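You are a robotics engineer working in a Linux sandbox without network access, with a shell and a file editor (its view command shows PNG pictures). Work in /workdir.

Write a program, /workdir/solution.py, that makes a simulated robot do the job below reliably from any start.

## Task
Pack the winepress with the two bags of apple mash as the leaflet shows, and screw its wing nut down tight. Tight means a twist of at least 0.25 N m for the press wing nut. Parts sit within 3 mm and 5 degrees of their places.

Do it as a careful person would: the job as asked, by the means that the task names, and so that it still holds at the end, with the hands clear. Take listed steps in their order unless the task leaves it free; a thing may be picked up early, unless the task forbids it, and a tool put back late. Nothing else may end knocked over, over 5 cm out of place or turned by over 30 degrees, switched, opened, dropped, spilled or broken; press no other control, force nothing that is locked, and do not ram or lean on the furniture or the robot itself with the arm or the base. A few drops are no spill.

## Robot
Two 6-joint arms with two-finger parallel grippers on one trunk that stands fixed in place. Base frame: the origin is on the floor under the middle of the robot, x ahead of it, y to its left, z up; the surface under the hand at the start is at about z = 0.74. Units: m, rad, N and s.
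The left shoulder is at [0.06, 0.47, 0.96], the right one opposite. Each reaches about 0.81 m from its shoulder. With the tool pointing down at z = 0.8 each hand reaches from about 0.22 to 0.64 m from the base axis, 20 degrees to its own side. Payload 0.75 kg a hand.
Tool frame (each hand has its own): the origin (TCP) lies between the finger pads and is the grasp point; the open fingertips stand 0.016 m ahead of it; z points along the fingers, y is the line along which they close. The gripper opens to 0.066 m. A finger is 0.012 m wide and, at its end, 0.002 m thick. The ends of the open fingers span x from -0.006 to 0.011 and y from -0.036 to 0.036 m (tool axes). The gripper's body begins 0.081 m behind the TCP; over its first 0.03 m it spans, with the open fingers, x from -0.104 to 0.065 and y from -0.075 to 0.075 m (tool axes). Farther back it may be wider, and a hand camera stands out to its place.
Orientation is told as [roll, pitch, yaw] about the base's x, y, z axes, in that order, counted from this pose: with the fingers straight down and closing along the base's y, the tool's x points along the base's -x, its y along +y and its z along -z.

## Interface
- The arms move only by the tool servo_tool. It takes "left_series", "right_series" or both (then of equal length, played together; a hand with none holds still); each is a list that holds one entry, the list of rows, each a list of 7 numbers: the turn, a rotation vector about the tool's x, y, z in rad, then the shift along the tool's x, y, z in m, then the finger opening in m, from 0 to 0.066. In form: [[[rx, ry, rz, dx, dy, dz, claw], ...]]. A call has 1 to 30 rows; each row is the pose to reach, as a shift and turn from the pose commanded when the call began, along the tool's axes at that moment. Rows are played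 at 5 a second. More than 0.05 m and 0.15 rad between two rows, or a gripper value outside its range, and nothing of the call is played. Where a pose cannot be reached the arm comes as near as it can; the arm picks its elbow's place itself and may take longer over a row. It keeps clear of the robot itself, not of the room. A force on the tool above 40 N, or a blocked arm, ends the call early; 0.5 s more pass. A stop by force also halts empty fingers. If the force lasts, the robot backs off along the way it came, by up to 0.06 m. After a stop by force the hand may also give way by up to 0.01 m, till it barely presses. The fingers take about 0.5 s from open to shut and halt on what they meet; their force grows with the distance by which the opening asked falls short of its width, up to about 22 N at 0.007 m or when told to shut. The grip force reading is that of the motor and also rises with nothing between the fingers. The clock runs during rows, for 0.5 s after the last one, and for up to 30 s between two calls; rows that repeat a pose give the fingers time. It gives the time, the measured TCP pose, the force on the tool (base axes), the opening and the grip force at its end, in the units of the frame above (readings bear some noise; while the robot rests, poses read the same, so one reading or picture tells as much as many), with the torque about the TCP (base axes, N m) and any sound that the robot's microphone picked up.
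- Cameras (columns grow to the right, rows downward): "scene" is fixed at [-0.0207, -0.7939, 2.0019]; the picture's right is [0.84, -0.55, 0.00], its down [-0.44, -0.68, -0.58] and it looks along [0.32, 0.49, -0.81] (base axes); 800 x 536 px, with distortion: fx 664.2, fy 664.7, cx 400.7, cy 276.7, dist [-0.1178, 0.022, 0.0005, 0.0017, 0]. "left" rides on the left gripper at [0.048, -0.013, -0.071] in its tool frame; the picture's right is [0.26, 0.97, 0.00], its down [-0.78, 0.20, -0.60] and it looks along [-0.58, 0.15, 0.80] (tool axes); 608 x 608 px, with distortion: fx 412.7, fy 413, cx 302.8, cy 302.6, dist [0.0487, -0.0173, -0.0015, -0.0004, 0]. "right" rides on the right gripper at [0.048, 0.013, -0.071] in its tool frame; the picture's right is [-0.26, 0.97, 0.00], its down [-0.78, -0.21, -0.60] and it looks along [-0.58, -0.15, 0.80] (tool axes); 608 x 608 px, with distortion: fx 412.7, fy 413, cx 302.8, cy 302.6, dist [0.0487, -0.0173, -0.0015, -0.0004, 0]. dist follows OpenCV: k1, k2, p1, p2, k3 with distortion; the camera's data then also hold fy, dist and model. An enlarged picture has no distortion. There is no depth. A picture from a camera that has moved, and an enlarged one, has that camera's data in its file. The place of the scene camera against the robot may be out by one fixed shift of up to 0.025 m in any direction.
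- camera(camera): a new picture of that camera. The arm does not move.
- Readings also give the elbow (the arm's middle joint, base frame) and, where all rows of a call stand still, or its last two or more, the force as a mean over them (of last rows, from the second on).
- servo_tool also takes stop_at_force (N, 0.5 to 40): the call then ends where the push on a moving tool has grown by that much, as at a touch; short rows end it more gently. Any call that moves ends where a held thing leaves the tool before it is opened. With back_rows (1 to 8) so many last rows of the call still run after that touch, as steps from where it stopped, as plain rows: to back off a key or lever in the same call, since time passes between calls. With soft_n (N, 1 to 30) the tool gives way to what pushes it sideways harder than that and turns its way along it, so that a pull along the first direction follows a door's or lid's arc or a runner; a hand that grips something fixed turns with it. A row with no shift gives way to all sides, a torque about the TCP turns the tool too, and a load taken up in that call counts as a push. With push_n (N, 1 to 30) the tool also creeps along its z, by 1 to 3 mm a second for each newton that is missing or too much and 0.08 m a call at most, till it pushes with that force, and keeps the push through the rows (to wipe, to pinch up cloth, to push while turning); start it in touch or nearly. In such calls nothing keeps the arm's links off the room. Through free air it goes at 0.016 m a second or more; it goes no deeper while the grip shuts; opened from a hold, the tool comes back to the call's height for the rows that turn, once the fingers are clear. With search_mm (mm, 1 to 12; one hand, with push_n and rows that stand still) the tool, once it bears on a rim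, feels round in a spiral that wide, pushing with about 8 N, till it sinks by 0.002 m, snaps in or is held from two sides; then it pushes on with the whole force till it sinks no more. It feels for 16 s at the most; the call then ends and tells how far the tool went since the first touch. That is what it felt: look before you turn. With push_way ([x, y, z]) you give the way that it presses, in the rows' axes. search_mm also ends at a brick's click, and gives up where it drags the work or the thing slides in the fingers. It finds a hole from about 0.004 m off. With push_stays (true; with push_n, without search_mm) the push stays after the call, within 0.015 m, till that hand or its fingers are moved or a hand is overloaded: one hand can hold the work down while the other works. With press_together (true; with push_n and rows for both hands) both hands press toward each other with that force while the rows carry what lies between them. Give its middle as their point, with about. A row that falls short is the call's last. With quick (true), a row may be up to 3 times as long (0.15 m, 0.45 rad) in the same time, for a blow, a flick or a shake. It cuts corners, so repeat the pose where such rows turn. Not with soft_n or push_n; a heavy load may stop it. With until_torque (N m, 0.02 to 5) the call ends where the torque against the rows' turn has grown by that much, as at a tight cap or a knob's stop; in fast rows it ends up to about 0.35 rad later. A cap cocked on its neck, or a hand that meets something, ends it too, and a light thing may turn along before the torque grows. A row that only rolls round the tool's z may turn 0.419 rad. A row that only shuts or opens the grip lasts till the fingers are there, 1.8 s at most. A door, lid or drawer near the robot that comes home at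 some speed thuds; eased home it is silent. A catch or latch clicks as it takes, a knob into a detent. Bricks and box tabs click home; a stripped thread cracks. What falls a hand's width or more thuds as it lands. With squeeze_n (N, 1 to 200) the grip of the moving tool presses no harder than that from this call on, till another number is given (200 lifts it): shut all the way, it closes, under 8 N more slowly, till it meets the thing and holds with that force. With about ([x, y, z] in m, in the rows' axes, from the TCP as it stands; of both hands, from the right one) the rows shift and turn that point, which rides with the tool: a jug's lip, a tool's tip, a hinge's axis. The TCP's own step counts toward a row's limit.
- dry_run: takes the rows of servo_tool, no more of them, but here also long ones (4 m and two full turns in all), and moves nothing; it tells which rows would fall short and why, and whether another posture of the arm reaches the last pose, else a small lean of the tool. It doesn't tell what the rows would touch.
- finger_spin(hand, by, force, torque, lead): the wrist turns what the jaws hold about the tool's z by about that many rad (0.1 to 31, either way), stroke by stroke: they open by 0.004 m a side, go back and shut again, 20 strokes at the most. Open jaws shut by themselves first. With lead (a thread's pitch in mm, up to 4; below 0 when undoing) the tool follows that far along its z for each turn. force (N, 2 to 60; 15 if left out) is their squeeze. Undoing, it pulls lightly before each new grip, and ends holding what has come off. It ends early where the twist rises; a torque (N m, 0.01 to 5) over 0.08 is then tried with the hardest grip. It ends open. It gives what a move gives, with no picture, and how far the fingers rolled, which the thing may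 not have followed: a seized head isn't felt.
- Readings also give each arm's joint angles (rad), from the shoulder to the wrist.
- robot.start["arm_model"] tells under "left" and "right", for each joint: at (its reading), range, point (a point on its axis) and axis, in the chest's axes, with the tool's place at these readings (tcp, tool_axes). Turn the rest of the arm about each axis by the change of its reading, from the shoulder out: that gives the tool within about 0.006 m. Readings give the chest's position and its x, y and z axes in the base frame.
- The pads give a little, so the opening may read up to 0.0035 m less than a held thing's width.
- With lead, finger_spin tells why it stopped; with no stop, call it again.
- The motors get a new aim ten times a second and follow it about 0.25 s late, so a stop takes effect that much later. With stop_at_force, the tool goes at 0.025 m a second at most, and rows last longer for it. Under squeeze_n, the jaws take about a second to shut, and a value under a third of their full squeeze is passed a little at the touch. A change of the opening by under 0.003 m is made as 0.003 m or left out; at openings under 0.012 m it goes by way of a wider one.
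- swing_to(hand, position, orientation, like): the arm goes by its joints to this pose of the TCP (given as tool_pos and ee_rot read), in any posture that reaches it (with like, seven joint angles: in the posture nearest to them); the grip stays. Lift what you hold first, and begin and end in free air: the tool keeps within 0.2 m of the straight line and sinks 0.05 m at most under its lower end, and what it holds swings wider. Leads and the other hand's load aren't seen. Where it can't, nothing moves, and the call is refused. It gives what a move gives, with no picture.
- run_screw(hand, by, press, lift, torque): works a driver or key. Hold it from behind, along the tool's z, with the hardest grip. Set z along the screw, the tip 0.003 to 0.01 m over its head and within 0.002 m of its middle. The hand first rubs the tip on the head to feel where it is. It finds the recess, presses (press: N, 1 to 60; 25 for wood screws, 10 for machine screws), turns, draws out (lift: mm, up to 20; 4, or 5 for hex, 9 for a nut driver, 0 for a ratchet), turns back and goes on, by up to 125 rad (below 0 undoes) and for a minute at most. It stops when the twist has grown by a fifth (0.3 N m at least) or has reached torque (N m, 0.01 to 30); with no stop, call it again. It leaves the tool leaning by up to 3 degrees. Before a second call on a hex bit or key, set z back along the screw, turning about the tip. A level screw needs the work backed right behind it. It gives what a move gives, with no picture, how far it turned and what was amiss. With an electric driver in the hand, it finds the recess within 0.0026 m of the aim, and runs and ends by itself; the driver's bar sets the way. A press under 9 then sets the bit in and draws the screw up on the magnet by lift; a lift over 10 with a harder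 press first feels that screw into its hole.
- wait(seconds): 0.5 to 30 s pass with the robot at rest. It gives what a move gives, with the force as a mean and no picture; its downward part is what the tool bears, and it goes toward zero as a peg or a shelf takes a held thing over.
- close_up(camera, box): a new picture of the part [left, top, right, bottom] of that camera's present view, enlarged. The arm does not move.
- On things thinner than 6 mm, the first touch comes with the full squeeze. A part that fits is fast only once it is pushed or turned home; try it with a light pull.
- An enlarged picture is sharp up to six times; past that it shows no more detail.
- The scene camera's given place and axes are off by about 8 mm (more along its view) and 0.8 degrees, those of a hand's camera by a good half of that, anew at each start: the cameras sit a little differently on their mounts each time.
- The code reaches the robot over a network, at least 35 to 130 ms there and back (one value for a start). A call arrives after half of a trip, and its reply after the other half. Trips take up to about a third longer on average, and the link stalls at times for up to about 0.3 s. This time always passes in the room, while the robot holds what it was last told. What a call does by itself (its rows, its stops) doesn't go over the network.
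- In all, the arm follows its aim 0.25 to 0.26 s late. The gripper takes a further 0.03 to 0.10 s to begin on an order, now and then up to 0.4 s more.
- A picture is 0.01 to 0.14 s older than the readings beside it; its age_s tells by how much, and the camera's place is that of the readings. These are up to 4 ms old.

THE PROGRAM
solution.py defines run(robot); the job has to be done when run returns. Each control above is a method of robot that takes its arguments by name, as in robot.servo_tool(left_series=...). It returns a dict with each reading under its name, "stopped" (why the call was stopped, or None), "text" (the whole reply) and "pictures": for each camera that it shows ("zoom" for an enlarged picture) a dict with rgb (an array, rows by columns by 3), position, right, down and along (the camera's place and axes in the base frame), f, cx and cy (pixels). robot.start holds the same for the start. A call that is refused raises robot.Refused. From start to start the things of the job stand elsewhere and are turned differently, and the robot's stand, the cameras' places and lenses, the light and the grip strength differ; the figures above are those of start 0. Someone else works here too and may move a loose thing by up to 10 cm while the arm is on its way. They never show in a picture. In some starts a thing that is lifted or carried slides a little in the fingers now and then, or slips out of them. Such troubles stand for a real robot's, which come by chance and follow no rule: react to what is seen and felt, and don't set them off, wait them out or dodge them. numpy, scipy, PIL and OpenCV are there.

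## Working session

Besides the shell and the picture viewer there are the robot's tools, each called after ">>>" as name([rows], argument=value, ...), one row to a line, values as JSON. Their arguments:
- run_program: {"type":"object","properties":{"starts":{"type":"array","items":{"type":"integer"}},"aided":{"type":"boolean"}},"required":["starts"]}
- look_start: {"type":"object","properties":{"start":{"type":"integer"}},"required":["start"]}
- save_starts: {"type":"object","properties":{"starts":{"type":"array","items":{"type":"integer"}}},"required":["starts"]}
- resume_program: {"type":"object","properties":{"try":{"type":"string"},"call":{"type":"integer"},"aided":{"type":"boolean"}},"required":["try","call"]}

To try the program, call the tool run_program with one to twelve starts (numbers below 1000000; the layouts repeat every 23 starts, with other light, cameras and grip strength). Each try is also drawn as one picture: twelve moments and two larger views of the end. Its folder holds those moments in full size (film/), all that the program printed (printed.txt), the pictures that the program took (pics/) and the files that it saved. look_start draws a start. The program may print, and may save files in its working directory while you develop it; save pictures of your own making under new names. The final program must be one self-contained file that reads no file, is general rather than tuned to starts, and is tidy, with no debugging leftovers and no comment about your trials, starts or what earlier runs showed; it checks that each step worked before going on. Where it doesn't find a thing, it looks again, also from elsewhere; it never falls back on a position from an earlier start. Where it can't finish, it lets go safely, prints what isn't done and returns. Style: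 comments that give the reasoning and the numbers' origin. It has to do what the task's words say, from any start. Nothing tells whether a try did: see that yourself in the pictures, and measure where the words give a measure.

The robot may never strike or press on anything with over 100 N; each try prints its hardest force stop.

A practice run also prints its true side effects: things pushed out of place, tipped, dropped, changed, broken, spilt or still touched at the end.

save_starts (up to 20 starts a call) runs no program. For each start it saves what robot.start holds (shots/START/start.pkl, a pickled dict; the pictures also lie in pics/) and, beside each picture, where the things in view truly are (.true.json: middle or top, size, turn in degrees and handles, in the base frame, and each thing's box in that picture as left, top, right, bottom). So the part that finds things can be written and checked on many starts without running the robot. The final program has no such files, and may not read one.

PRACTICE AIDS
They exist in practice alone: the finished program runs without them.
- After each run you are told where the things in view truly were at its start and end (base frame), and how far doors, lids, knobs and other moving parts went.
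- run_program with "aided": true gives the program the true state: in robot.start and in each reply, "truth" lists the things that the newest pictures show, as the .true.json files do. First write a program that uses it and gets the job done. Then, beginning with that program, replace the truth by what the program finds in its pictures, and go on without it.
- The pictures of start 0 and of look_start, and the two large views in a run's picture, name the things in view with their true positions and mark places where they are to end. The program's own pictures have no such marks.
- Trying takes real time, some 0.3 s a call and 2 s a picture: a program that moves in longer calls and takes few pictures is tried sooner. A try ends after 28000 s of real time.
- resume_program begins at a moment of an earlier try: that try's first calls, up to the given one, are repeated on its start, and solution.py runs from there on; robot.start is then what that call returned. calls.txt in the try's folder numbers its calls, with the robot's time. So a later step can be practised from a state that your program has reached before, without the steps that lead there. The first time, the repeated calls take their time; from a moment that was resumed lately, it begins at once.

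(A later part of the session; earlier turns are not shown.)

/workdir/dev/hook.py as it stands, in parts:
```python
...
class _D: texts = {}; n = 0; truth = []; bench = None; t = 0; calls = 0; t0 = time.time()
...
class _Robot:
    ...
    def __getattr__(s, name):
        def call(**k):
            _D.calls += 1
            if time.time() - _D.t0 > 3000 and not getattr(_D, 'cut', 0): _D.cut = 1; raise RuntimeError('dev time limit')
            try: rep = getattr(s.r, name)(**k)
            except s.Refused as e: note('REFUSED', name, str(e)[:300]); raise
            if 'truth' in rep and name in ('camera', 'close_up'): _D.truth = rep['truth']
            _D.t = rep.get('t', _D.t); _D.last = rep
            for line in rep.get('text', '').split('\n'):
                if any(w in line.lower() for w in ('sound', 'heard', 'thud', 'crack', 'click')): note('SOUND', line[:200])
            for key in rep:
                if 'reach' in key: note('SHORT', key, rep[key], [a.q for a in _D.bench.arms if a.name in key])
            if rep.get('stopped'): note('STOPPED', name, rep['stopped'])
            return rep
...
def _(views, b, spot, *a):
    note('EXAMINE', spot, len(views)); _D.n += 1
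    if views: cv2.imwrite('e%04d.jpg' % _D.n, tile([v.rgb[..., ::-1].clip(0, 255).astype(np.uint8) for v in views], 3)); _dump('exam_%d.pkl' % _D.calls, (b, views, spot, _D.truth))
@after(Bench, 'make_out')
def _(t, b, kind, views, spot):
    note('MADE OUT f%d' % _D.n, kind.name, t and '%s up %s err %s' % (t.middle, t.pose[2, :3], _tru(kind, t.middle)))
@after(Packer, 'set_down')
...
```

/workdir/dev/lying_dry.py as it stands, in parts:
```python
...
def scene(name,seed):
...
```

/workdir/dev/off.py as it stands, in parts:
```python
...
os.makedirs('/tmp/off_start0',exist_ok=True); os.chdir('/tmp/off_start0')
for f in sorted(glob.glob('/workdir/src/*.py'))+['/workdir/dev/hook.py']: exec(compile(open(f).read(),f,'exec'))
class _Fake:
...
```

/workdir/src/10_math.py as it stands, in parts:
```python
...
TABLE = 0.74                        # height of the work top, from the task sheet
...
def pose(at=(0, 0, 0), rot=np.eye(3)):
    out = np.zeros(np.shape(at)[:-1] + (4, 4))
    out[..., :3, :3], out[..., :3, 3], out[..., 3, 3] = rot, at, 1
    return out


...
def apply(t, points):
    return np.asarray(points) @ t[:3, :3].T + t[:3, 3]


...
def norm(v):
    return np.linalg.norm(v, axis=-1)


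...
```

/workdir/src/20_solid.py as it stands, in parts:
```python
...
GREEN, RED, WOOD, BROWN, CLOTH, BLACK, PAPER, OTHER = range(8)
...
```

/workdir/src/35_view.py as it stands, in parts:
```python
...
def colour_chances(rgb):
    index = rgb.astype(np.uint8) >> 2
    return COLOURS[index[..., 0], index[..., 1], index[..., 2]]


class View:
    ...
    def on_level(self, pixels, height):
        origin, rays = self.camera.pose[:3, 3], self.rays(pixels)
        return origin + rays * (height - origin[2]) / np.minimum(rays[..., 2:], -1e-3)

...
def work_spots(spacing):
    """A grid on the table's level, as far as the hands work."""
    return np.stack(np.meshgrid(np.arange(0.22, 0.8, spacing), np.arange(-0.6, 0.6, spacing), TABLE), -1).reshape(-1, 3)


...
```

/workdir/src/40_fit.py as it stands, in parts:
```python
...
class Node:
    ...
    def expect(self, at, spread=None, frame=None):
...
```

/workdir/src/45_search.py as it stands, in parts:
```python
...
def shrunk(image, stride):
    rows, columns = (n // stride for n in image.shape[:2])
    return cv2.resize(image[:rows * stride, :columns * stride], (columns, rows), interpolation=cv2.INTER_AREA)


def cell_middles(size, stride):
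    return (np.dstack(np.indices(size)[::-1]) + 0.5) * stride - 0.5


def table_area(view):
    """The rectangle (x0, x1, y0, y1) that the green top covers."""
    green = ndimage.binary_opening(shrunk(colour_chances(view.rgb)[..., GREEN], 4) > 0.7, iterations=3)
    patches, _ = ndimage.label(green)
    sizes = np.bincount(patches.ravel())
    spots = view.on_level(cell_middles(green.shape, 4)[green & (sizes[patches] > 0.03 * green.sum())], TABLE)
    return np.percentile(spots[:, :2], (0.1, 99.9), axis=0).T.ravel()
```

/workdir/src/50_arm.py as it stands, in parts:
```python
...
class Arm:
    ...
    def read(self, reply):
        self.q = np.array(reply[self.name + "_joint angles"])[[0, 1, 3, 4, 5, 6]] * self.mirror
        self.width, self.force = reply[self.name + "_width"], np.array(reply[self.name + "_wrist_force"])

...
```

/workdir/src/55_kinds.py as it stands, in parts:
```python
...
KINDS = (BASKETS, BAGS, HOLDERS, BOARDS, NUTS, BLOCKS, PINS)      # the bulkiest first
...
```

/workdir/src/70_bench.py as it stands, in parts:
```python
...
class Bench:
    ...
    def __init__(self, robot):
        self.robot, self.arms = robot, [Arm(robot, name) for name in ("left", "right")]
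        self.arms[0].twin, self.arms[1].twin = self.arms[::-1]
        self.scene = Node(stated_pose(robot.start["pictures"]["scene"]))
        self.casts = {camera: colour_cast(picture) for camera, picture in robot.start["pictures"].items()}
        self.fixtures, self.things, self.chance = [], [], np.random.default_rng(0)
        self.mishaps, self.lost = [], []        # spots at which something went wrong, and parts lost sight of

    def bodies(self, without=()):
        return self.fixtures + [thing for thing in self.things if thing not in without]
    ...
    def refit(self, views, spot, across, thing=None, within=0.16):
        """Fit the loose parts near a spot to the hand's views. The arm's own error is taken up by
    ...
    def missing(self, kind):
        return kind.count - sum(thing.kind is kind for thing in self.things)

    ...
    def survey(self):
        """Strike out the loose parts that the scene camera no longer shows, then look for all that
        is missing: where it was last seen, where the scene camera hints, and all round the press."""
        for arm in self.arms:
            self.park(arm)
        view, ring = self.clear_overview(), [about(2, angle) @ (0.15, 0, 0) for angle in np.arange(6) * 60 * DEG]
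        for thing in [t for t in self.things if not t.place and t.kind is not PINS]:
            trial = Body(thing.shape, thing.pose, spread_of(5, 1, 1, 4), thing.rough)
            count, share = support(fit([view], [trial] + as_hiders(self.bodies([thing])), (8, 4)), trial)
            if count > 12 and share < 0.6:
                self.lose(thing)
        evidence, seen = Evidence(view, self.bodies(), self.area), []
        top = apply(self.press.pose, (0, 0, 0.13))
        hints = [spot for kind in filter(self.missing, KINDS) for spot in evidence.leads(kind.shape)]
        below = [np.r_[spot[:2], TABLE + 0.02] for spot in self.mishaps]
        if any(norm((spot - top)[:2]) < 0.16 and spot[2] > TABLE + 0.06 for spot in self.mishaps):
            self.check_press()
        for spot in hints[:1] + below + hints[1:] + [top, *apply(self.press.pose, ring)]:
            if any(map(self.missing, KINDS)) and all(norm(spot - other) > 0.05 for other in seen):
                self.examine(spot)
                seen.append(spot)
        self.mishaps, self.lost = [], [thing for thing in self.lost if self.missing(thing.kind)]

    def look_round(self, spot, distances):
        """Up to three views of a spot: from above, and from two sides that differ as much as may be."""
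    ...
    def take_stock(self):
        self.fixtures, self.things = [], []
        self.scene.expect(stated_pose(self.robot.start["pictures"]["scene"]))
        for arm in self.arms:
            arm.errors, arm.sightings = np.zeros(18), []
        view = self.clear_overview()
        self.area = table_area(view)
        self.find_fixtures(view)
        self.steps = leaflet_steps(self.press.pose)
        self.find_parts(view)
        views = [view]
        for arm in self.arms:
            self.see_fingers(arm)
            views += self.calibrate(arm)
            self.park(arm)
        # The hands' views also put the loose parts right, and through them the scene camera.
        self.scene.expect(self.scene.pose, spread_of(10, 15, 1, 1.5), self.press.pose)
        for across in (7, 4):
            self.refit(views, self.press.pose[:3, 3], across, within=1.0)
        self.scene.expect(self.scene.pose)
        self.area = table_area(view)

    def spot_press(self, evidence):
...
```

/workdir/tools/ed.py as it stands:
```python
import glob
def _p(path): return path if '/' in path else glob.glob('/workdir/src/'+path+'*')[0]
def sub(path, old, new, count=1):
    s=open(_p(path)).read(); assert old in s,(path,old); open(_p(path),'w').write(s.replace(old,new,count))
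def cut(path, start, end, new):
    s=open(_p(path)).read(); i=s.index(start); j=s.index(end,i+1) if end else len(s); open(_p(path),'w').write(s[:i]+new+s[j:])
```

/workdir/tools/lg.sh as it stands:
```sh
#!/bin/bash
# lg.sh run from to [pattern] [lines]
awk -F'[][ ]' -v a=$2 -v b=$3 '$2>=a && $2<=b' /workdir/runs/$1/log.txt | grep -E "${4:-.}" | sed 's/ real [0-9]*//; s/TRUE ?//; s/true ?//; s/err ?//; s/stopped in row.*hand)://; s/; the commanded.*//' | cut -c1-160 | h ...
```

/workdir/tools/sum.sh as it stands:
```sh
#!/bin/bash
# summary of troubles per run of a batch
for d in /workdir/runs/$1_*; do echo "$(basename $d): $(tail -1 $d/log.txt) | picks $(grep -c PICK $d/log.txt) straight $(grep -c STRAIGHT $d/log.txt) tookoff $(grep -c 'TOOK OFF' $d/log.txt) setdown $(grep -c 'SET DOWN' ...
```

View /tmp/bal.png

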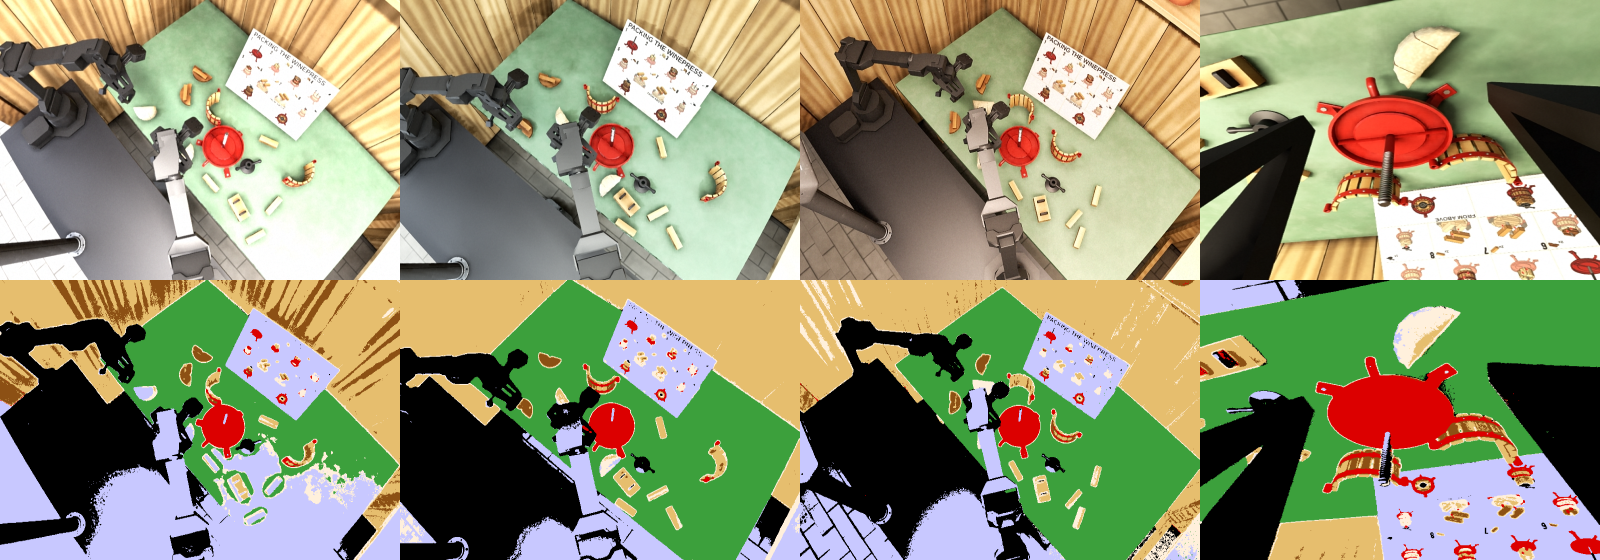

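```bash
cd /workdir && python3 - <<'EOF'
import sys; sys.path.insert(0,'/workdir/tools')
from ed import *
s = open('src/45_search.py').read()
i = s.index('def table_area(view):')
open('src/45_search.py', 'w').write(s[:i] + '''def green_spots(view):
    """Where (x, y) a view shows the bare top, in patches too large to be anything else."""
    green = ndimage.binary_opening(shrunk(colour_chances(view.rgb)[..., GREEN], 4) > 0.7, iterations=3)
    patches, _ = ndimage.label(green)
    sizes = np.bincount(patches.ravel())
    return view.on_level(cell_middles(green.shape, 4)[green & (sizes[patches] > 0.03 * green.sum())], TABLE)[:, :2]


def table_area(view):
    """The rectangle (x0, x1, y0, y1) that the green top covers."""
    return np.percentile(green_spots(view), (0.1, 99.9), axis=0).T.ravel()


def widened(area, views):
    """Glare may hide an end of the top from the scene camera. So add what the hands' cameras
    see of it nearby, less 3 cm for their own error."""
    for view in views:
        spots = green_spots(view)
        spots = spots[norm(spots - view.camera.pose[:2, 3]) < 0.45]
        if len(spots) > 500:
            low, high = np.percentile(spots, (1, 99), axis=0)
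            area = np.c_[np.minimum(area[::2], low + 0.03), np.maximum(area[1::2], high - 0.03)].ravel()
    return area
''')
sub('70', '''        self.scene.expect(self.scene.pose)
        self.area = table_area(view)
''', '''        self.scene.expect(self.scene.pose)
        self.area = widened(table_area(view), views[1:])
''')
sub('70', '''        if views:
            self.refit(views, spot, 5)
''', '''        if views:
            self.area = widened(self.area, views)
            self.refit(views, spot, 5)
''')
sub('70', '''parts lost sight of
''', '''parts lost sight of
        self.vain = 0                           # searches in a row that have left something missing
''')
sub('70', '''        """Strike out the loose parts that the scene camera no longer shows, then look for all that
        is missing: where it was last seen, where the scene camera hints, and all round the press."""''',
'''        """Strike out the loose parts that the scene camera no longer shows, then look for all that is missing: where it
        was last seen, where the scene camera hints, round the press and, unless that has twice been in vain, all over the top."""''')
sub('70', '''        for spot in hints[:1] + below + hints[1:] + [top, *apply(self.press.pose, ring)]:
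''', '''        all_over = sorted(work_spots(0.21) + (0.11, 0.09, 0.02), key=lambda spot: norm(spot - top)) if self.vain < 2 else []
        for spot in hints[:1] + below + hints[1:] + [top, *apply(self.press.pose, ring)] + all_over:
''')
sub('70', '''        self.mishaps, self.lost = [], [thing for thing in self.lost if self.missing(thing.kind)]
''', '''        self.mishaps, self.lost = [], [thing for thing in self.lost if self.missing(thing.kind)]
        self.vain = self.vain + 1 if any(map(self.missing, KINDS)) else 0
''')
sub('dev/hook.py', "if time.time() - _D.t0 > 3000", "if time.time() - _D.t0 > 3300")
EOF
grep -n "area" src/60_room.py src/65_plan.py src/77_shove.py | cut -c1-210; python3 tools/build.py dev/hook.py; python3 -c "
import numpy as np
print(np.arange(0.22,0.8,0.21)+.11, np.arange(-.6,.6,.21)+.09)"; rm -rf runs/04[0-4]*/pics runs/03*/pics; df -h . | tail -1
```

```text
src/60_room.py:38:    def __init__(self, arm, bodies, area):
src/60_room.py:39:        self.arm, self.bodies, self.area = arm, bodies, area
src/60_room.py:44:        room = np.minimum.reduce([z - TABLE, self.area[1] - x, np.maximum(self.area[3] + 0.02 - y, 0.2 - x),
src/60_room.py:107:            part += (z - TABLE) / 0.04 * (1 + 4 * np.exp(np.minimum(self.area[0] - x, 0.03) / 0.04))
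src/65_plan.py:142:        kind, area, berth = self.kind, self.bench.area, (25 if self.kind is PINS else 10) * MM
src/65_plan.py:143:        x, y, yaw = (v.ravel() for v in np.meshgrid(np.arange(area[0] + 0.04, 0.66, 0.02), np.arange(-0.45, 0.45, 0.02),
src/65_plan.py:154:            free = (spread[..., 0].min(1) > area[0] + 0.02) & (gaps_to(spread, self.bench.bodies([arm.load]), berth + MM) > berth)
src/65_plan.py:171:            return tightness(reach_gap(Room(taker, bodies, self.bench.area), kind, landed[n], kind.grasps[k], kind.widths[k] + ROOMY))
src/65_plan.py:209:                room = Room(arm, self.bench.bodies([giver.load]) + hand, self.bench.area)
src/77_shove.py:52:            gaps, edge = gaps_to(swept, others, 0.06), swept[..., 0].min(1) - bench.area[0]
[0.33 0.54 0.75] [-0.51 -0.3  -0.09  0.12  0.33  0.54]
/dev/vda        252G   46G   37G  56% /
```

>>> run_program(starts=[1121,1076,1030,1019,1089,1114,1116,1025,1073,1071,16103,1046])

```text
start 1121: the program ran to its end; ended at 2441 s after 1500 calls; force stops 0; side effects: none; picture: runs/052_start1121/film.png
truly, at the start (base frame, m): apple mash bag middle [0.341, 0.254, 0.774], turned 141.0 degrees; basket half middle [0.585, 0.056, 0.785], turned 48.0 degrees; locking pin middle [0.391, -0.302, 0.768], turned -103.0 degrees; press board middle [0.668, 0.24, 0.755], turned 101.0 degrees; press block middle [0.359, -0.458, 0.751], turned -15.0 degrees; press block middle [0.684, -0.214, 0.751], turned 114.0 degrees; apple mash bag middle [0.36, -0.022, 0.774], turned -173.0 degrees; basket half middle [0.665, -0.416, 0.785], turned 168.0 degrees; locking pin middle [0.38, -0.352, 0.768], turned -103.0 degrees; press board middle [0.549, 0.213, 0.755], turned 45.0 degrees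; press block middle [0.365, -0.174, 0.751], turned -90.0 degrees; press block middle [0.504, -0.422, 0.751], turned 3.0 degrees; press wing nut middle [0.538, -0.228, 0.757], turned 156.0 degrees; pin holder middle [0.385, -0.327, 0.755], turned -103.0 degrees
truly, at the end (base frame, m): apple mash bag middle [0.47, -0.1, 0.838], turned 91.0 degrees; basket half middle [0.465, -0.099, 0.841], turned 89.0 degrees; locking pin middle [0.499, -0.175, 0.884], turned 89.0 degrees; press board middle [0.529, -0.1, 0.887], turned -90.0 degrees; press block middle [0.502, -0.072, 0.913], turned 180.0 degrees; press block middle [0.529, -0.099, 0.935], turned 91.0 degrees; apple mash bag middle [0.532, -0.101, 0.838], turned -90.0 degrees; basket half middle [0.535, -0.1, 0.841], turned -90.0 degrees; locking pin middle [0.501, -0.024, 0.884], turned 89.0 degrees; press board middle [0.471, -0.1, 0.887], turned 90.0 degrees; press block middle [0.472, -0.1, 0.935], turned -90.0 degrees; press block middle [0.501, -0.128, 0.913], turned 179.0 degrees; press wing nut middle [0.5, -0.1, 0.963], turned 26.0 degrees
Trying again: the basket half is not where it was.
Trying again: the right arm fell short of its goal.
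The wing nut is tight, at about 0.48 N m.

start 1076: the program ran to its end; ended at 1809 s after 1211 calls; force stops 0; side effects: none; picture: runs/052_start1076/film.png
truly, at the start (base frame, m): apple mash bag middle [0.425, 0.236, 0.774], turned -97.0 degrees; basket half middle [0.553, 0.048, 0.785], turned -169.0 degrees; locking pin middle [0.298, -0.246, 0.768], turned -94.0 degrees; press board middle [0.304, 0.235, 0.755], turned 115.0 degrees; press block middle [0.33, -0.028, 0.751], turned 169.0 degrees; press block middle [0.392, -0.357, 0.751], turned -4.0 degrees; apple mash bag middle [0.403, 0.102, 0.774], turned -98.0 degrees; basket half middle [0.58, -0.231, 0.785], turned 103.0 degrees; locking pin middle [0.294, -0.298, 0.768], turned -94.0 degrees; press board middle [0.46, 0.354, 0.755], turned -160.0 degrees; press block middle [0.363, -0.465, 0.751], turned -107.0 degrees; press block middle [0.591, -0.468, 0.751], turned -114.0 degrees; press wing nut middle [0.441, -0.246, 0.757], turned -117.0 degrees; pin holder middle [0.296, -0.272, 0.755], turned -94.0 degrees
truly, at the end (base frame, m): apple mash bag middle [0.419, -0.05, 0.838], turned 91.0 degrees; basket half middle [0.414, -0.049, 0.841], turned 90.0 degrees; locking pin middle [0.449, -0.125, 0.884], turned 90.0 degrees; press board middle [0.421, -0.05, 0.887], turned 90.0 degrees; press block middle [0.422, -0.05, 0.935], turned -89.0 degrees; press block middle [0.451, -0.077, 0.913], turned 180.0 degrees; apple mash bag middle [0.481, -0.049, 0.838], turned -90.0 degrees; basket half middle [0.484, -0.05, 0.841], turned -90.0 degrees; locking pin middle [0.449, 0.027, 0.884], turned 89.0 degrees; press board middle [0.478, -0.049, 0.887], turned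 -90.0 degrees; press block middle [0.45, -0.021, 0.913], turned 0.0 degrees; press block middle [0.477, -0.048, 0.935], turned -89.0 degrees; press wing nut middle [0.45, -0.05, 0.963], turned 62.0 degrees; pin holder middle [0.297, -0.272, 0.755], turned -95.0 degrees
The wing nut is tight, at about 0.49 N m.

start 1030: the program ran to its end; ended at 2005 s after 1346 calls; force stops 0; side effects: none; picture: runs/052_start1030/film.png
truly, at the start (base frame, m): apple mash bag middle [0.425, 0.236, 0.774], turned -97.0 degrees; basket half middle [0.553, 0.048, 0.785], turned -169.0 degrees; locking pin middle [0.298, -0.246, 0.768], turned -94.0 degrees; press board middle [0.304, 0.235, 0.755], turned 115.0 degrees; press block middle [0.33, -0.028, 0.751], turned 169.0 degrees; press block middle [0.392, -0.357, 0.751], turned -4.0 degrees; apple mash bag middle [0.403, 0.102, 0.774], turned -98.0 degrees; basket half middle [0.58, -0.231, 0.785], turned 103.0 degrees; locking pin middle [0.294, -0.298, 0.768], turned -94.0 degrees; press board middle [0.46, 0.354, 0.755], turned -160.0 degrees; press block middle [0.363, -0.465, 0.751], turned -107.0 degrees; press block middle [0.591, -0.468, 0.751], turned -114.0 degrees; press wing nut middle [0.441, -0.246, 0.757], turned -117.0 degrees; pin holder middle [0.296, -0.272, 0.755], turned -94.0 degrees
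truly, at the end (base frame, m): basket half middle [0.414, -0.049, 0.841], turned 90.0 degrees; locking pin middle [0.449, -0.124, 0.884], turned 88.0 degrees; press board middle [0.421, -0.05, 0.887], turned 90.0 degrees; press block middle [0.422, -0.051, 0.935], turned -89.0 degrees; press block middle [0.479, -0.048, 0.935], turned -89.0 degrees; basket half middle [0.485, -0.05, 0.841], turned -90.0 degrees; locking pin middle [0.45, 0.026, 0.884], turned 89.0 degrees; press board middle [0.479, -0.05, 0.887], turned -90.0 degrees; press block middle [0.449, -0.078, 0.913], turned -179.0 degrees; press block middle [0.45, -0.021, 0.913], turned 180.0 degrees; press wing nut middle [0.45, -0.05, 0.963], turned 63.0 degrees; pin holder middle [0.296, -0.272, 0.755], turned -95.0 degrees
The wing nut is tight, at about 0.45 N m.

start 1019: the program ran to its end; ended at 1977 s after 1314 calls; force stops 0; side effects: none; picture: runs/052_start1019/film.png
truly, at the start (base frame, m): apple mash bag middle [0.316, -0.009, 0.774], turned 1.0 degrees; basket half middle [0.571, 0.132, 0.785], turned 164.0 degrees; locking pin middle [0.315, -0.27, 0.768], turned -113.0 degrees; press board middle [0.413, 0.328, 0.755], turned -90.0 degrees; press block middle [0.335, -0.614, 0.751], turned -105.0 degrees; press block middle [0.538, -0.604, 0.751], turned -43.0 degrees; apple mash bag middle [0.393, 0.055, 0.774], turned 180.0 degrees; basket half middle [0.575, -0.293, 0.785], turned 41.0 degrees; locking pin middle [0.295, -0.318, 0.768], turned -113.0 degrees; press board middle [0.343, 0.167, 0.755], turned 143.0 degrees; press block middle [0.297, -0.476, 0.751], turned 157.0 degrees; press block middle [0.597, -0.505, 0.751], turned 139.0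 degrees; press wing nut middle [0.429, -0.354, 0.757], turned -85.0 degrees; pin holder middle [0.305, -0.294, 0.755], turned -113.0 degrees
truly, at the end (base frame, m): basket half middle [0.415, -0.149, 0.841], turned 89.0 degrees; locking pin middle [0.45, -0.225, 0.884], turned -91.0 degrees; press board middle [0.422, -0.15, 0.887], turned 90.0 degrees; press block middle [0.451, -0.178, 0.913], turned 180.0 degrees; press block middle [0.423, -0.151, 0.935], turned 91.0 degrees; basket half middle [0.486, -0.15, 0.841], turned -91.0 degrees; locking pin middle [0.451, -0.074, 0.884], turned 91.0 degrees; press board middle [0.479, -0.15, 0.887], turned -90.0 degrees; press block middle [0.45, -0.122, 0.913], turned 0.0 degrees; press block middle [0.478, -0.149, 0.935], turned -90.0 degrees; press wing nut middle [0.45, -0.15, 0.963], turned -104.0 degrees; pin holder middle [0.304, -0.294, 0.755], turned -113.0 degrees
The wing nut is tight, at about 0.43 N m.

start 1089: the program ran to its end; ended at 2170 s after 1414 calls; force stops 0; side effects: none; picture: runs/052_start1089/film.png
truly, at the start (base frame, m): apple mash bag middle [0.461, 0.085, 0.774], turned 71.0 degrees; basket half middle [0.625, 0.012, 0.785], turned 105.0 degrees; locking pin middle [0.375, -0.301, 0.768], turned -102.0 degrees; press board middle [0.353, 0.212, 0.755], turned -91.0 degrees; press block middle [0.294, -0.379, 0.751], turned -87.0 degrees; press block middle [0.378, -0.549, 0.751], turned -116.0 degrees; apple mash bag middle [0.378, -0.225, 0.774], turned -11.0 degrees; basket half middle [0.63, -0.568, 0.785], turned -166.0 degrees; locking pin middle [0.364, -0.352, 0.768], turned -102.0 degrees; press board middle [0.577, 0.275, 0.755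], turned 109.0 degrees; press block middle [0.412, -0.448, 0.751], turned 154.0 degrees; press block middle [0.639, -0.31, 0.751], turned 49.0 degrees; press wing nut middle [0.468, -0.334, 0.757], turned 90.0 degrees; pin holder middle [0.37, -0.327, 0.755], turned -102.0 degrees
truly, at the end (base frame, m): apple mash bag middle [0.469, -0.15, 0.838], turned 90.0 degrees; basket half middle [0.464, -0.15, 0.841], turned 90.0 degrees; locking pin middle [0.499, -0.075, 0.884], turned 92.0 degrees; press board middle [0.47, -0.15, 0.887], turned 90.0 degrees; press block middle [0.528, -0.149, 0.935], turned -89.0 degrees; press block middle [0.499, -0.178, 0.913], turned 179.0 degrees; apple mash bag middle [0.533, -0.151, 0.838], turned -91.0 degrees; basket half middle [0.535, -0.149, 0.841], turned -90.0 degrees; locking pin middle [0.5, -0.225, 0.884], turned 90.0 degrees; press board middle [0.529, -0.15, 0.887], turned -91.0 degrees; press block middle [0.5, -0.122, 0.913], turned 0.0 degrees; press block middle [0.471, -0.152, 0.935], turned 92.0 degrees; press wing nut middle [0.5, -0.15, 0.963], turned 48.0 degrees
Trying again: the board is not where it was.
The wing nut is tight, at about 0.44 N m.

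start 1114: the program ran to its end; ended at 1891 s after 1262 calls; force stops 0; side effects: none; picture: runs/052_start1114/film.png
truly, at the start (base frame, m): apple mash bag middle [0.308, -0.018, 0.774], turned -134.0 degrees; basket half middle [0.603, 0.026, 0.785], turned -88.0 degrees; locking pin middle [0.36, -0.329, 0.768], turned -121.0 degrees; press board middle [0.327, 0.204, 0.755], turned -131.0 degrees; press block middle [0.417, -0.472, 0.751], turned 3.0 degrees; press block middle [0.379, -0.538, 0.751], turned 23.0 degrees; apple mash bag middle [0.462, 0.156, 0.774], turned 132.0 degrees; basket half middle [0.579, -0.236, 0.785], turned 93.0 degrees; locking pin middle [0.333, -0.373, 0.768], turned -121.0 degrees; press board middle [0.555, 0.276, 0.755], turned 28.0 degrees; press block middle [0.558, -0.473, 0.751], turned 27.0 degrees; press block middle [0.318, -0.221, 0.751], turned 77.0 degrees; press wing nut middle [0.457, -0.309, 0.757], turned -81.0 degrees; pin holder middle [0.347, -0.351, 0.755], turned -121.0 degrees
truly, at the end (base frame, m): apple mash bag middle [0.481, -0.1, 0.838], turned -91.0 degrees; basket half middle [0.485, -0.1, 0.841], turned -90.0 degrees; locking pin middle [0.451, -0.024, 0.884], turned -91.0 degrees; press board middle [0.421, -0.099, 0.887], turned 90.0 degrees; press block middle [0.45, -0.072, 0.913], turned 179.0 degrees; press block middle [0.45, -0.127, 0.913], turned 180.0 degrees; apple mash bag middle [0.418, -0.099, 0.838], turned 91.0 degrees; basket half middle [0.415, -0.099, 0.841], turned 89.0 degrees; locking pin middle [0.45, -0.175, 0.884], turned 88.0 degrees; press board middle [0.479, -0.1, 0.887], turned -90.0 degrees; press block middle [0.422, -0.101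, 0.935], turned 91.0 degrees; press block middle [0.478, -0.099, 0.935], turned 91.0 degrees; press wing nut middle [0.45, -0.1, 0.963], turned -116.0 degrees
Trying again: the left arm was stopped: stopped in row 27 (left hand): the held thing left the tool; the commanded pose is now the measured one.
The wing nut is tight, at about 0.44 N m.

start 1116: the program ran to its end; ended at 3381 s after 2115 calls; force stops 0; side effects: none; picture: runs/052_start1116/film.png
truly, at the start (base frame, m): apple mash bag middle [0.381, 0.069, 0.774], turned 90.0 degrees; basket half middle [0.675, 0.107, 0.785], turned -5.0 degrees; locking pin middle [0.357, -0.267, 0.768], turned -73.0 degrees; press board middle [0.395, 0.286, 0.755], turned -131.0 degrees; press block middle [0.512, -0.443, 0.751], turned -7.0 degrees; press block middle [0.471, -0.312, 0.751], turned 164.0 degrees; apple mash bag middle [0.494, 0.059, 0.774], turned -30.0 degrees; basket half middle [0.597, -0.187, 0.785], turned 69.0 degrees; locking pin middle [0.372, -0.316, 0.768], turned -73.0 degrees; press board middle [0.637, 0.207, 0.755], turned 24.0 degrees; press block middle [0.548, -0.531, 0.751], turned -150.0 degrees; press block middle [0.582, -0.336, 0.751], turned -140.0 degrees; press wing nut middle [0.364, -0.099, 0.757], turned 78.0 degrees; pin holder middle [0.364, -0.291, 0.755], turned -73.0 degrees
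truly, at the end (base frame, m): apple mash bag middle [0.47, -0.1, 0.838], turned 90.0 degrees; basket half middle [0.536, -0.1, 0.841], turned -90.0 degrees; locking pin middle [0.501, -0.175, 0.884], turned 90.0 degrees; press board middle [0.471, -0.1, 0.887], turned 90.0 degrees; press block middle [0.472, -0.1, 0.935], turned -89.0 degrees; press block middle [0.499, -0.128, 0.913], turned -1.0 degrees; apple mash bag middle [0.531, -0.099, 0.838], turned -90.0 degrees; basket half middle [0.465, -0.1, 0.841], turned 91.0 degrees; locking pin middle [0.5, -0.024, 0.884], turned 90.0 degrees; press board middle [0.529, -0.1, 0.887], turned -90.0 degrees; press block middle [0.5, -0.071, 0.913], turned 179.0 degrees; press block middle [0.527, -0.099, 0.935], turned -90.0 degrees; press wing nut middle [0.5, -0.1, 0.963], turned 74.0 degrees
Trying again: the right arm was stopped: stopped in row 5 (right hand): the force on the tool changed by as much as was asked; the commanded pose now lies on the row's line, as far along as the tool got.
The wing nut is tight, at about 0.48 N m.

start 1025: the program ran to its end; ended at 1864 s after 1284 calls; force stops 0; side effects: none; picture: runs/052_start1025/film.png
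truly, at the start (base frame, m): apple mash bag middle [0.342, 0.001, 0.774], turned 103.0 degrees; basket half middle [0.623, 0.059, 0.785], turned -125.0 degrees; locking pin middle [0.331, -0.209, 0.768], turned -77.0 degrees; press board middle [0.356, 0.249, 0.755], turned 113.0 degrees; press block middle [0.409, -0.333, 0.751], turned 172.0 degrees; press block middle [0.655, -0.449, 0.751], turned -27.0 degrees; apple mash bag middle [0.481, 0.092, 0.774], turned -126.0 degrees; basket half middle [0.652, -0.279, 0.785], turned 77.0 degrees; locking pin middle [0.342, -0.259, 0.768], turned -77.0 degrees; press board middle [0.555, 0.218, 0.755], turned 177.0 degrees; press block middle [0.376, -0.509, 0.751], turned 173.0 degrees; press block middle [0.464, -0.408, 0.751], turned 153.0 degrees; press wing nut middle [0.528, -0.236, 0.757], turned 88.0 degrees; pin holder middle [0.336, -0.234, 0.755], turned -77.0 degrees
truly, at the end (base frame, m): basket half middle [0.535, -0.099, 0.841], turned -89.0 degrees; locking pin middle [0.5, -0.175, 0.884], turned -90.0 degrees; press board middle [0.47, -0.1, 0.887], turned 90.0 degrees; press block middle [0.5, -0.071, 0.913], turned 2.0 degrees; press block middle [0.472, -0.101, 0.935], turned 90.0 degrees; apple mash bag middle [0.531, -0.101, 0.838], turned -90.0 degrees; basket half middle [0.464, -0.1, 0.841], turned 90.0 degrees; locking pin middle [0.499, -0.024, 0.884], turned 92.0 degrees; press board middle [0.529, -0.1, 0.887], turned -90.0 degrees; press block middle [0.528, -0.1, 0.935], turned 90.0 degrees; press block middle [0.501, -0.127, 0.913], turned -1.0 degrees; press wing nut middle [0.5, -0.1, 0.963], turned 87.0 degrees; pin holder middle [0.337, -0.233, 0.755], turned -77.0 degrees
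The wing nut is tight, at about 0.55 N m.

start 1073: the program ran to its end; ended at 2005 s after 1378 calls; force stops 0; side effects: none; picture: runs/052_start1073/film.png
truly, at the start (base frame, m): apple mash bag middle [0.329, -0.179, 0.774], turned 167.0 degrees; basket half middle [0.667, 0.208, 0.785], turned 173.0 degrees; locking pin middle [0.37, -0.257, 0.768], turned -94.0 degrees; press board middle [0.323, 0.157, 0.755], turned 116.0 degrees; press block middle [0.288, -0.359, 0.751], turned 111.0 degrees; press block middle [0.635, -0.453, 0.751], turned -32.0 degrees; apple mash bag middle [0.46, 0.094, 0.774], turned -111.0 degrees; basket half middle [0.593, -0.058, 0.785], turned 110.0 degrees; locking pin middle [0.366, -0.309, 0.768], turned -94.0 degrees; press board middle [0.507, 0.218, 0.755], turned 3.0 degrees; press block middle [0.39, -0.476, 0.751], turned 89.0 degrees; press block middle [0.549, -0.56, 0.751], turned 93.0 degrees; press wing nut middle [0.477, -0.239, 0.757], turned -96.0 degrees; pin holder middle [0.368, -0.283, 0.755], turned -94.0 degrees
truly, at the end (base frame, m): apple mash bag middle [0.419, -0.1, 0.838], turned 90.0 degrees; basket half middle [0.415, -0.1, 0.841], turned 90.0 degrees; locking pin middle [0.45, -0.175, 0.884], turned -89.0 degrees; press board middle [0.479, -0.099, 0.887], turned -90.0 degrees; press block middle [0.452, -0.071, 0.913], turned 1.0 degrees; press block middle [0.478, -0.099, 0.935], turned 91.0 degrees; apple mash bag middle [0.481, -0.1, 0.838], turned -90.0 degrees; basket half middle [0.486, -0.1, 0.841], turned -90.0 degrees; locking pin middle [0.451, -0.024, 0.884], turned 93.0 degrees; press board middle [0.421, -0.1, 0.887], turned 90.0 degrees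; press block middle [0.449, -0.128, 0.913], turned 0.0 degrees; press block middle [0.422, -0.1, 0.935], turned 91.0 degrees; press wing nut middle [0.45, -0.1, 0.963], turned -91.0 degrees
Trying again: the board is not where it was.
The wing nut is tight, at about 0.40 N m.

start 1071: the program ran to its end; ended at 2181 s after 1441 calls; force stops 0; side effects: none; picture: runs/052_start1071/film.png
truly, at the start (base frame, m): apple mash bag middle [0.342, 0.001, 0.774], turned 103.0 degrees; basket half middle [0.623, 0.059, 0.785], turned -125.0 degrees; locking pin middle [0.331, -0.209, 0.768], turned -77.0 degrees; press board middle [0.356, 0.249, 0.755], turned 113.0 degrees; press block middle [0.409, -0.333, 0.751], turned 172.0 degrees; press block middle [0.655, -0.449, 0.751], turned -27.0 degrees; apple mash bag middle [0.481, 0.092, 0.774], turned -126.0 degrees; basket half middle [0.652, -0.279, 0.785], turned 77.0 degrees; locking pin middle [0.342, -0.259, 0.768], turned -77.0 degrees; press board middle [0.555, 0.218, 0.755], turned 177.0 degrees; press block middle [0.376, -0.509, 0.751], turned 173.0 degrees; press block middle [0.464, -0.408, 0.751], turned 153.0 degrees; press wing nut middle [0.528, -0.236, 0.757], turned 88.0 degrees; pin holder middle [0.336, -0.234, 0.755], turned -77.0 degrees
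truly, at the end (base frame, m): apple mash bag middle [0.469, -0.101, 0.838], turned 89.0 degrees; basket half middle [0.535, -0.099, 0.841], turned -90.0 degrees; locking pin middle [0.499, -0.175, 0.884], turned -91.0 degrees; press board middle [0.471, -0.1, 0.887], turned 90.0 degrees; press block middle [0.499, -0.128, 0.913], turned -1.0 degrees; press block middle [0.472, -0.099, 0.935], turned 90.0 degrees; apple mash bag middle [0.531, -0.1, 0.838], turned -89.0 degrees; basket half middle [0.464, -0.1, 0.841], turned 90.0 degrees; locking pin middle [0.5, -0.024, 0.884], turned 90.0 degrees; press board middle [0.529, -0.1, 0.887], turned -91.0 degrees; press block middle [0.528, -0.099, 0.935], turned 90.0 degrees; press block middle [0.5, -0.071, 0.913], turned -1.0 degrees; press wing nut middle [0.5, -0.1, 0.963], turned 39.0 degrees; pin holder middle [0.336, -0.234, 0.755], turned -76.0 degrees
Trying again: the right arm fell short of its goal.
The wing nut is tight, at about 0.45 N m.

start 16103: the program ran to its end; ended at 404 s after 334 calls; force stops 0; side effects: none; picture: runs/052_start16103/film.png
truly, at the start (base frame, m): apple mash bag middle [0.602, 0.038, 0.774], turned 142.0 degrees; basket half middle [0.687, 0.254, 0.785], turned -19.0 degrees; locking pin middle [0.381, -0.305, 0.768], turned -72.0 degrees; press board middle [0.45, 0.258, 0.755], turned 169.0 degrees; press block middle [0.306, -0.361, 0.751], turned 86.0 degrees; press block middle [0.509, -0.523, 0.751], turned -176.0 degrees; apple mash bag middle [0.348, -0.115, 0.774], turned 72.0 degrees; basket half middle [0.609, -0.215, 0.785], turned -91.0 degrees; locking pin middle [0.397, -0.355, 0.768], turned -72.0 degrees; press board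 middle [0.372, 0.089, 0.755], turned 74.0 degrees; press block middle [0.42, -0.464, 0.751], turned 175.0 degrees; press block middle [0.654, -0.386, 0.751], turned -112.0 degrees; press wing nut middle [0.507, -0.305, 0.757], turned -98.0 degrees; pin holder middle [0.389, -0.33, 0.755], turned -72.0 degrees
truly, at the end (base frame, m): apple mash bag middle [0.653, -0.028, 0.774], turned 138.0 degrees; basket half middle [0.687, 0.254, 0.785], turned -19.0 degrees; locking pin middle [0.381, -0.305, 0.768], turned -72.0 degrees; press board middle [0.339, -0.019, 0.755], turned -60.0 degrees; press block middle [0.306, -0.361, 0.751], turned 86.0 degrees; press block middle [0.509, -0.523, 0.751], turned -176.0 degrees; apple mash bag middle [0.47, -0.1, 0.838], turned 89.0 degrees; basket half middle [0.609, -0.215, 0.785], turned -91.0 degrees; locking pin middle [0.397, -0.355, 0.768], turned -72.0 degrees; press board middle [0.372, 0.089, 0.755], turned 74.0 degrees; press block middle [0.42, -0.464, 0.751], turned 175.0 degrees; press block middle [0.654, -0.386, 0.751], turned -112.0 degrees; press wing nut middle [0.507, -0.305, 0.757], turned -98.0 degrees
Trying again: the bag is not where it was.
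Trying again: no hand gets at a bag.
Trying again: no hand gets at a bag.
Trying again: no hand gets at a bag.
Trying again: no hand gets at a bag.
Trying again: no hand gets at a bag.
Trying again: no hand gets at a bag.
Trying again: no hand gets at a bag.
Trying again: no hand gets at a bag.
Trying again: no hand gets at a bag.
Trying again: no hand gets at a bag.
Trying again: no hand gets at a bag.
Trying again: no hand gets at a bag.
Trying again: no hand gets at a bag.
Trying again: no hand gets at a bag.
Trying again: no hand gets at a bag.
Trying again: no hand gets at a bag.
Trying again: no hand gets at a bag.
Trying again: no hand gets at a bag.
Trying again: no hand gets at a bag.
Trying again: no hand gets at a bag.
Trying again: no hand gets at a bag.
Trying again: no hand gets at a bag.
Stopping it did not work out after many tries
Not done: a bag is not in its place.
Not done: a basket half is not in its place.
Not done: a basket half is not in its place.
Not done: a pin is not in its place.
Not done: a pin is not in its place.
Not done: a board is not in its place.
Not done: a board is not in its place.
Not done: a block is not in its place.
Not done: a block is not in its place.
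Not done: a block is not in its place.
Not done: a block is not in its place.
Not done: the wing nut is not tight.

start 1046: the program ran to its end; ended at 1853 s after 1236 calls; force stops 0; side effects: none; picture: runs/052_start1046/film.png
truly, at the start (base frame, m): apple mash bag middle [0.304, -0.085, 0.774], turned 136.0 degrees; basket half middle [0.547, -0.022, 0.785], turned 57.0 degrees; locking pin middle [0.297, -0.331, 0.768], turned -82.0 degrees; press board middle [0.581, 0.219, 0.755], turned 167.0 degrees; press block middle [0.291, -0.542, 0.751], turned 96.0 degrees; press block middle [0.582, -0.467, 0.751], turned -24.0 degrees; apple mash bag middle [0.571, 0.112, 0.774], turned 4.0 degrees; basket half middle [0.626, -0.245, 0.785], turned 90.0 degrees; locking pin middle [0.305, -0.383, 0.768], turned -82.0 degrees; press board middle [0.444, 0.262, 0.755], turned 97.0 degrees; press block middle [0.558, -0.387, 0.751], turned 38.0 degrees; press block middle [0.421, -0.528, 0.751], turned -123.0 degrees; press wing nut middle [0.415, -0.348, 0.757], turned -97.0 degrees; pin holder middle [0.301, -0.357, 0.755], turned -82.0 degrees
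truly, at the end (base frame, m): apple mash bag middle [0.419, -0.15, 0.838], turned 90.0 degrees; basket half middle [0.485, -0.15, 0.841], turned -90.0 degrees; locking pin middle [0.449, -0.225, 0.884], turned 90.0 degrees; press board middle [0.479, -0.15, 0.887], turned -90.0 degrees; press block middle [0.478, -0.148, 0.935], turned -89.0 degrees; press block middle [0.45, -0.177, 0.913], turned 0.0 degrees; apple mash bag middle [0.482, -0.151, 0.838], turned -90.0 degrees; basket half middle [0.414, -0.15, 0.841], turned 90.0 degrees; locking pin middle [0.449, -0.074, 0.884], turned 89.0 degrees; press board middle [0.421, -0.15, 0.887], turned 90.0 degrees; press block middle [0.423, -0.151, 0.935], turned 91.0 degrees; press block middle [0.451, -0.121, 0.913], turned 0.0 degrees; press wing nut middle [0.45, -0.15, 0.963], turned 65.0 degrees; pin holder middle [0.303, -0.357, 0.755], turned -83.0 degrees
Trying again: the left arm was stopped: stopped in row 5 (left hand): the held thing left the tool; the commanded pose is now the measured one.
The wing nut is tight, at about 0.41 N m.
```

```bash
cd /workdir; tools/sum.sh 052 3 2>&1 | cut -c1-160 | head -40; tools/lg.sh 052_start16103 130 215 "TROUBLE|LOSE|PICK|MADE OUT|SHOVE|checkpoint" 16 | cut -c1-200; ls runs/052_start16103/pics | grep -E "zoom|scene" | tail -8 | tr '\n' ' '
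```

```text
052_start1019: [1314 1977] done real 1580 cpu 216 | picks 16 straight 2 tookoff 0 setdown 1 shove 0
052_start1025: [1284 1864] done real 1505 cpu 200 | picks 15 straight 1 tookoff 0 setdown 1 shove 0
052_start1030: [1346 2005] done real 1603 cpu 202 | picks 15 straight 2 tookoff 0 setdown 0 shove 0
052_start1046: [1236 1853] done real 1461 cpu 200 | picks 17 straight 0 tookoff 0 setdown 3 shove 0
      [584 839] TROUBLE f312 the left arm was stopped:  the held thing left the tool
052_start1071: [1441 2181] done real 1657 cpu 215 | picks 16 straight 1 tookoff 0 setdown 1 shove 0
      [1136 1685] TROUBLE f526 the right arm fell short of its goal
052_start1073: [1378 2005] done real 1607 cpu 209 | picks 19 straight 2 tookoff 0 setdown 3 shove 0
      [667 918] TROUBLE f312 the board is not where it was
052_start1076: [1211 1809] done real 1487 cpu 191 | picks 14 straight 1 tookoff 0 setdown 0 shove 0
052_start1089: [1414 2170] done real 1698 cpu 231 | picks 23 straight 5 tookoff 0 setdown 4 shove 0
      [739 1072] TROUBLE f380 the board is not where it was
052_start1114: [1262 1891] done real 1526 cpu 205 | picks 15 straight 0 tookoff 0 setdown 1 shove 0
      [626 905] TROUBLE f280 the left arm was stopped:  the held thing left the tool
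052_start1116: [2115 3380] done real 2353 cpu 338 | picks 26 straight 2 tookoff 4 setdown 7 shove 0
      [1931 3079] TROUBLE f855 the right arm was stopped:  the force on the tool changed by as much as was asked
052_start1121: [1500 2440] done real 1804 cpu 249 | picks 20 straight 0 tookoff 0 setdown 5 shove 0
      [373 674] TROUBLE f411 the basket half is not where it was
      [1201 1961] TROUBLE f792 the right arm fell short of its goal
052_start16103: [334 372] done real 452 cpu 66 | picks 3 straight 0 tookoff 0 setdown 1 shove 0
      [182 331] TROUBLE f131 the bag is not where it was
      [199 360] TROUBLE f169 no hand gets at a bag
      [208 372] TROUBLE f180 no hand gets at a bag
[176 320] checkpoint 176
[177 320] PICK bag left [0.58 0.05 0.77] site [31.  0. 50.] lean 36 
[182 331] LOSE bag [0.58 0.05 0.77]
[182 331] TROUBLE f131 the bag is not where it was
[198 360] MADE OUT f169 bag [ 0.63 -0.02  0.78] up [0. 0. 1.] 
[198 360] checkpoint 198
[199 360] SHOVE bag [ 0.63 -0.02  0.78] None
[199 360] TROUBLE f169 no hand gets at a bag
[207 372] checkpoint 207
[208 372] SHOVE bag [ 0.63 -0.02  0.78] None
[208 372] TROUBLE f180 no hand gets at a bag
[213 372] checkpoint 213
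[214 372] SHOVE bag [ 0.63 -0.02  0.78] None
[214 372] TROUBLE f191 no hand gets at a bag
362_zoom.json 362_zoom.png 363_zoom.json 363_zoom.png 364_zoom.json 364_zoom.png 365_scene.json 365_scene.png 
```

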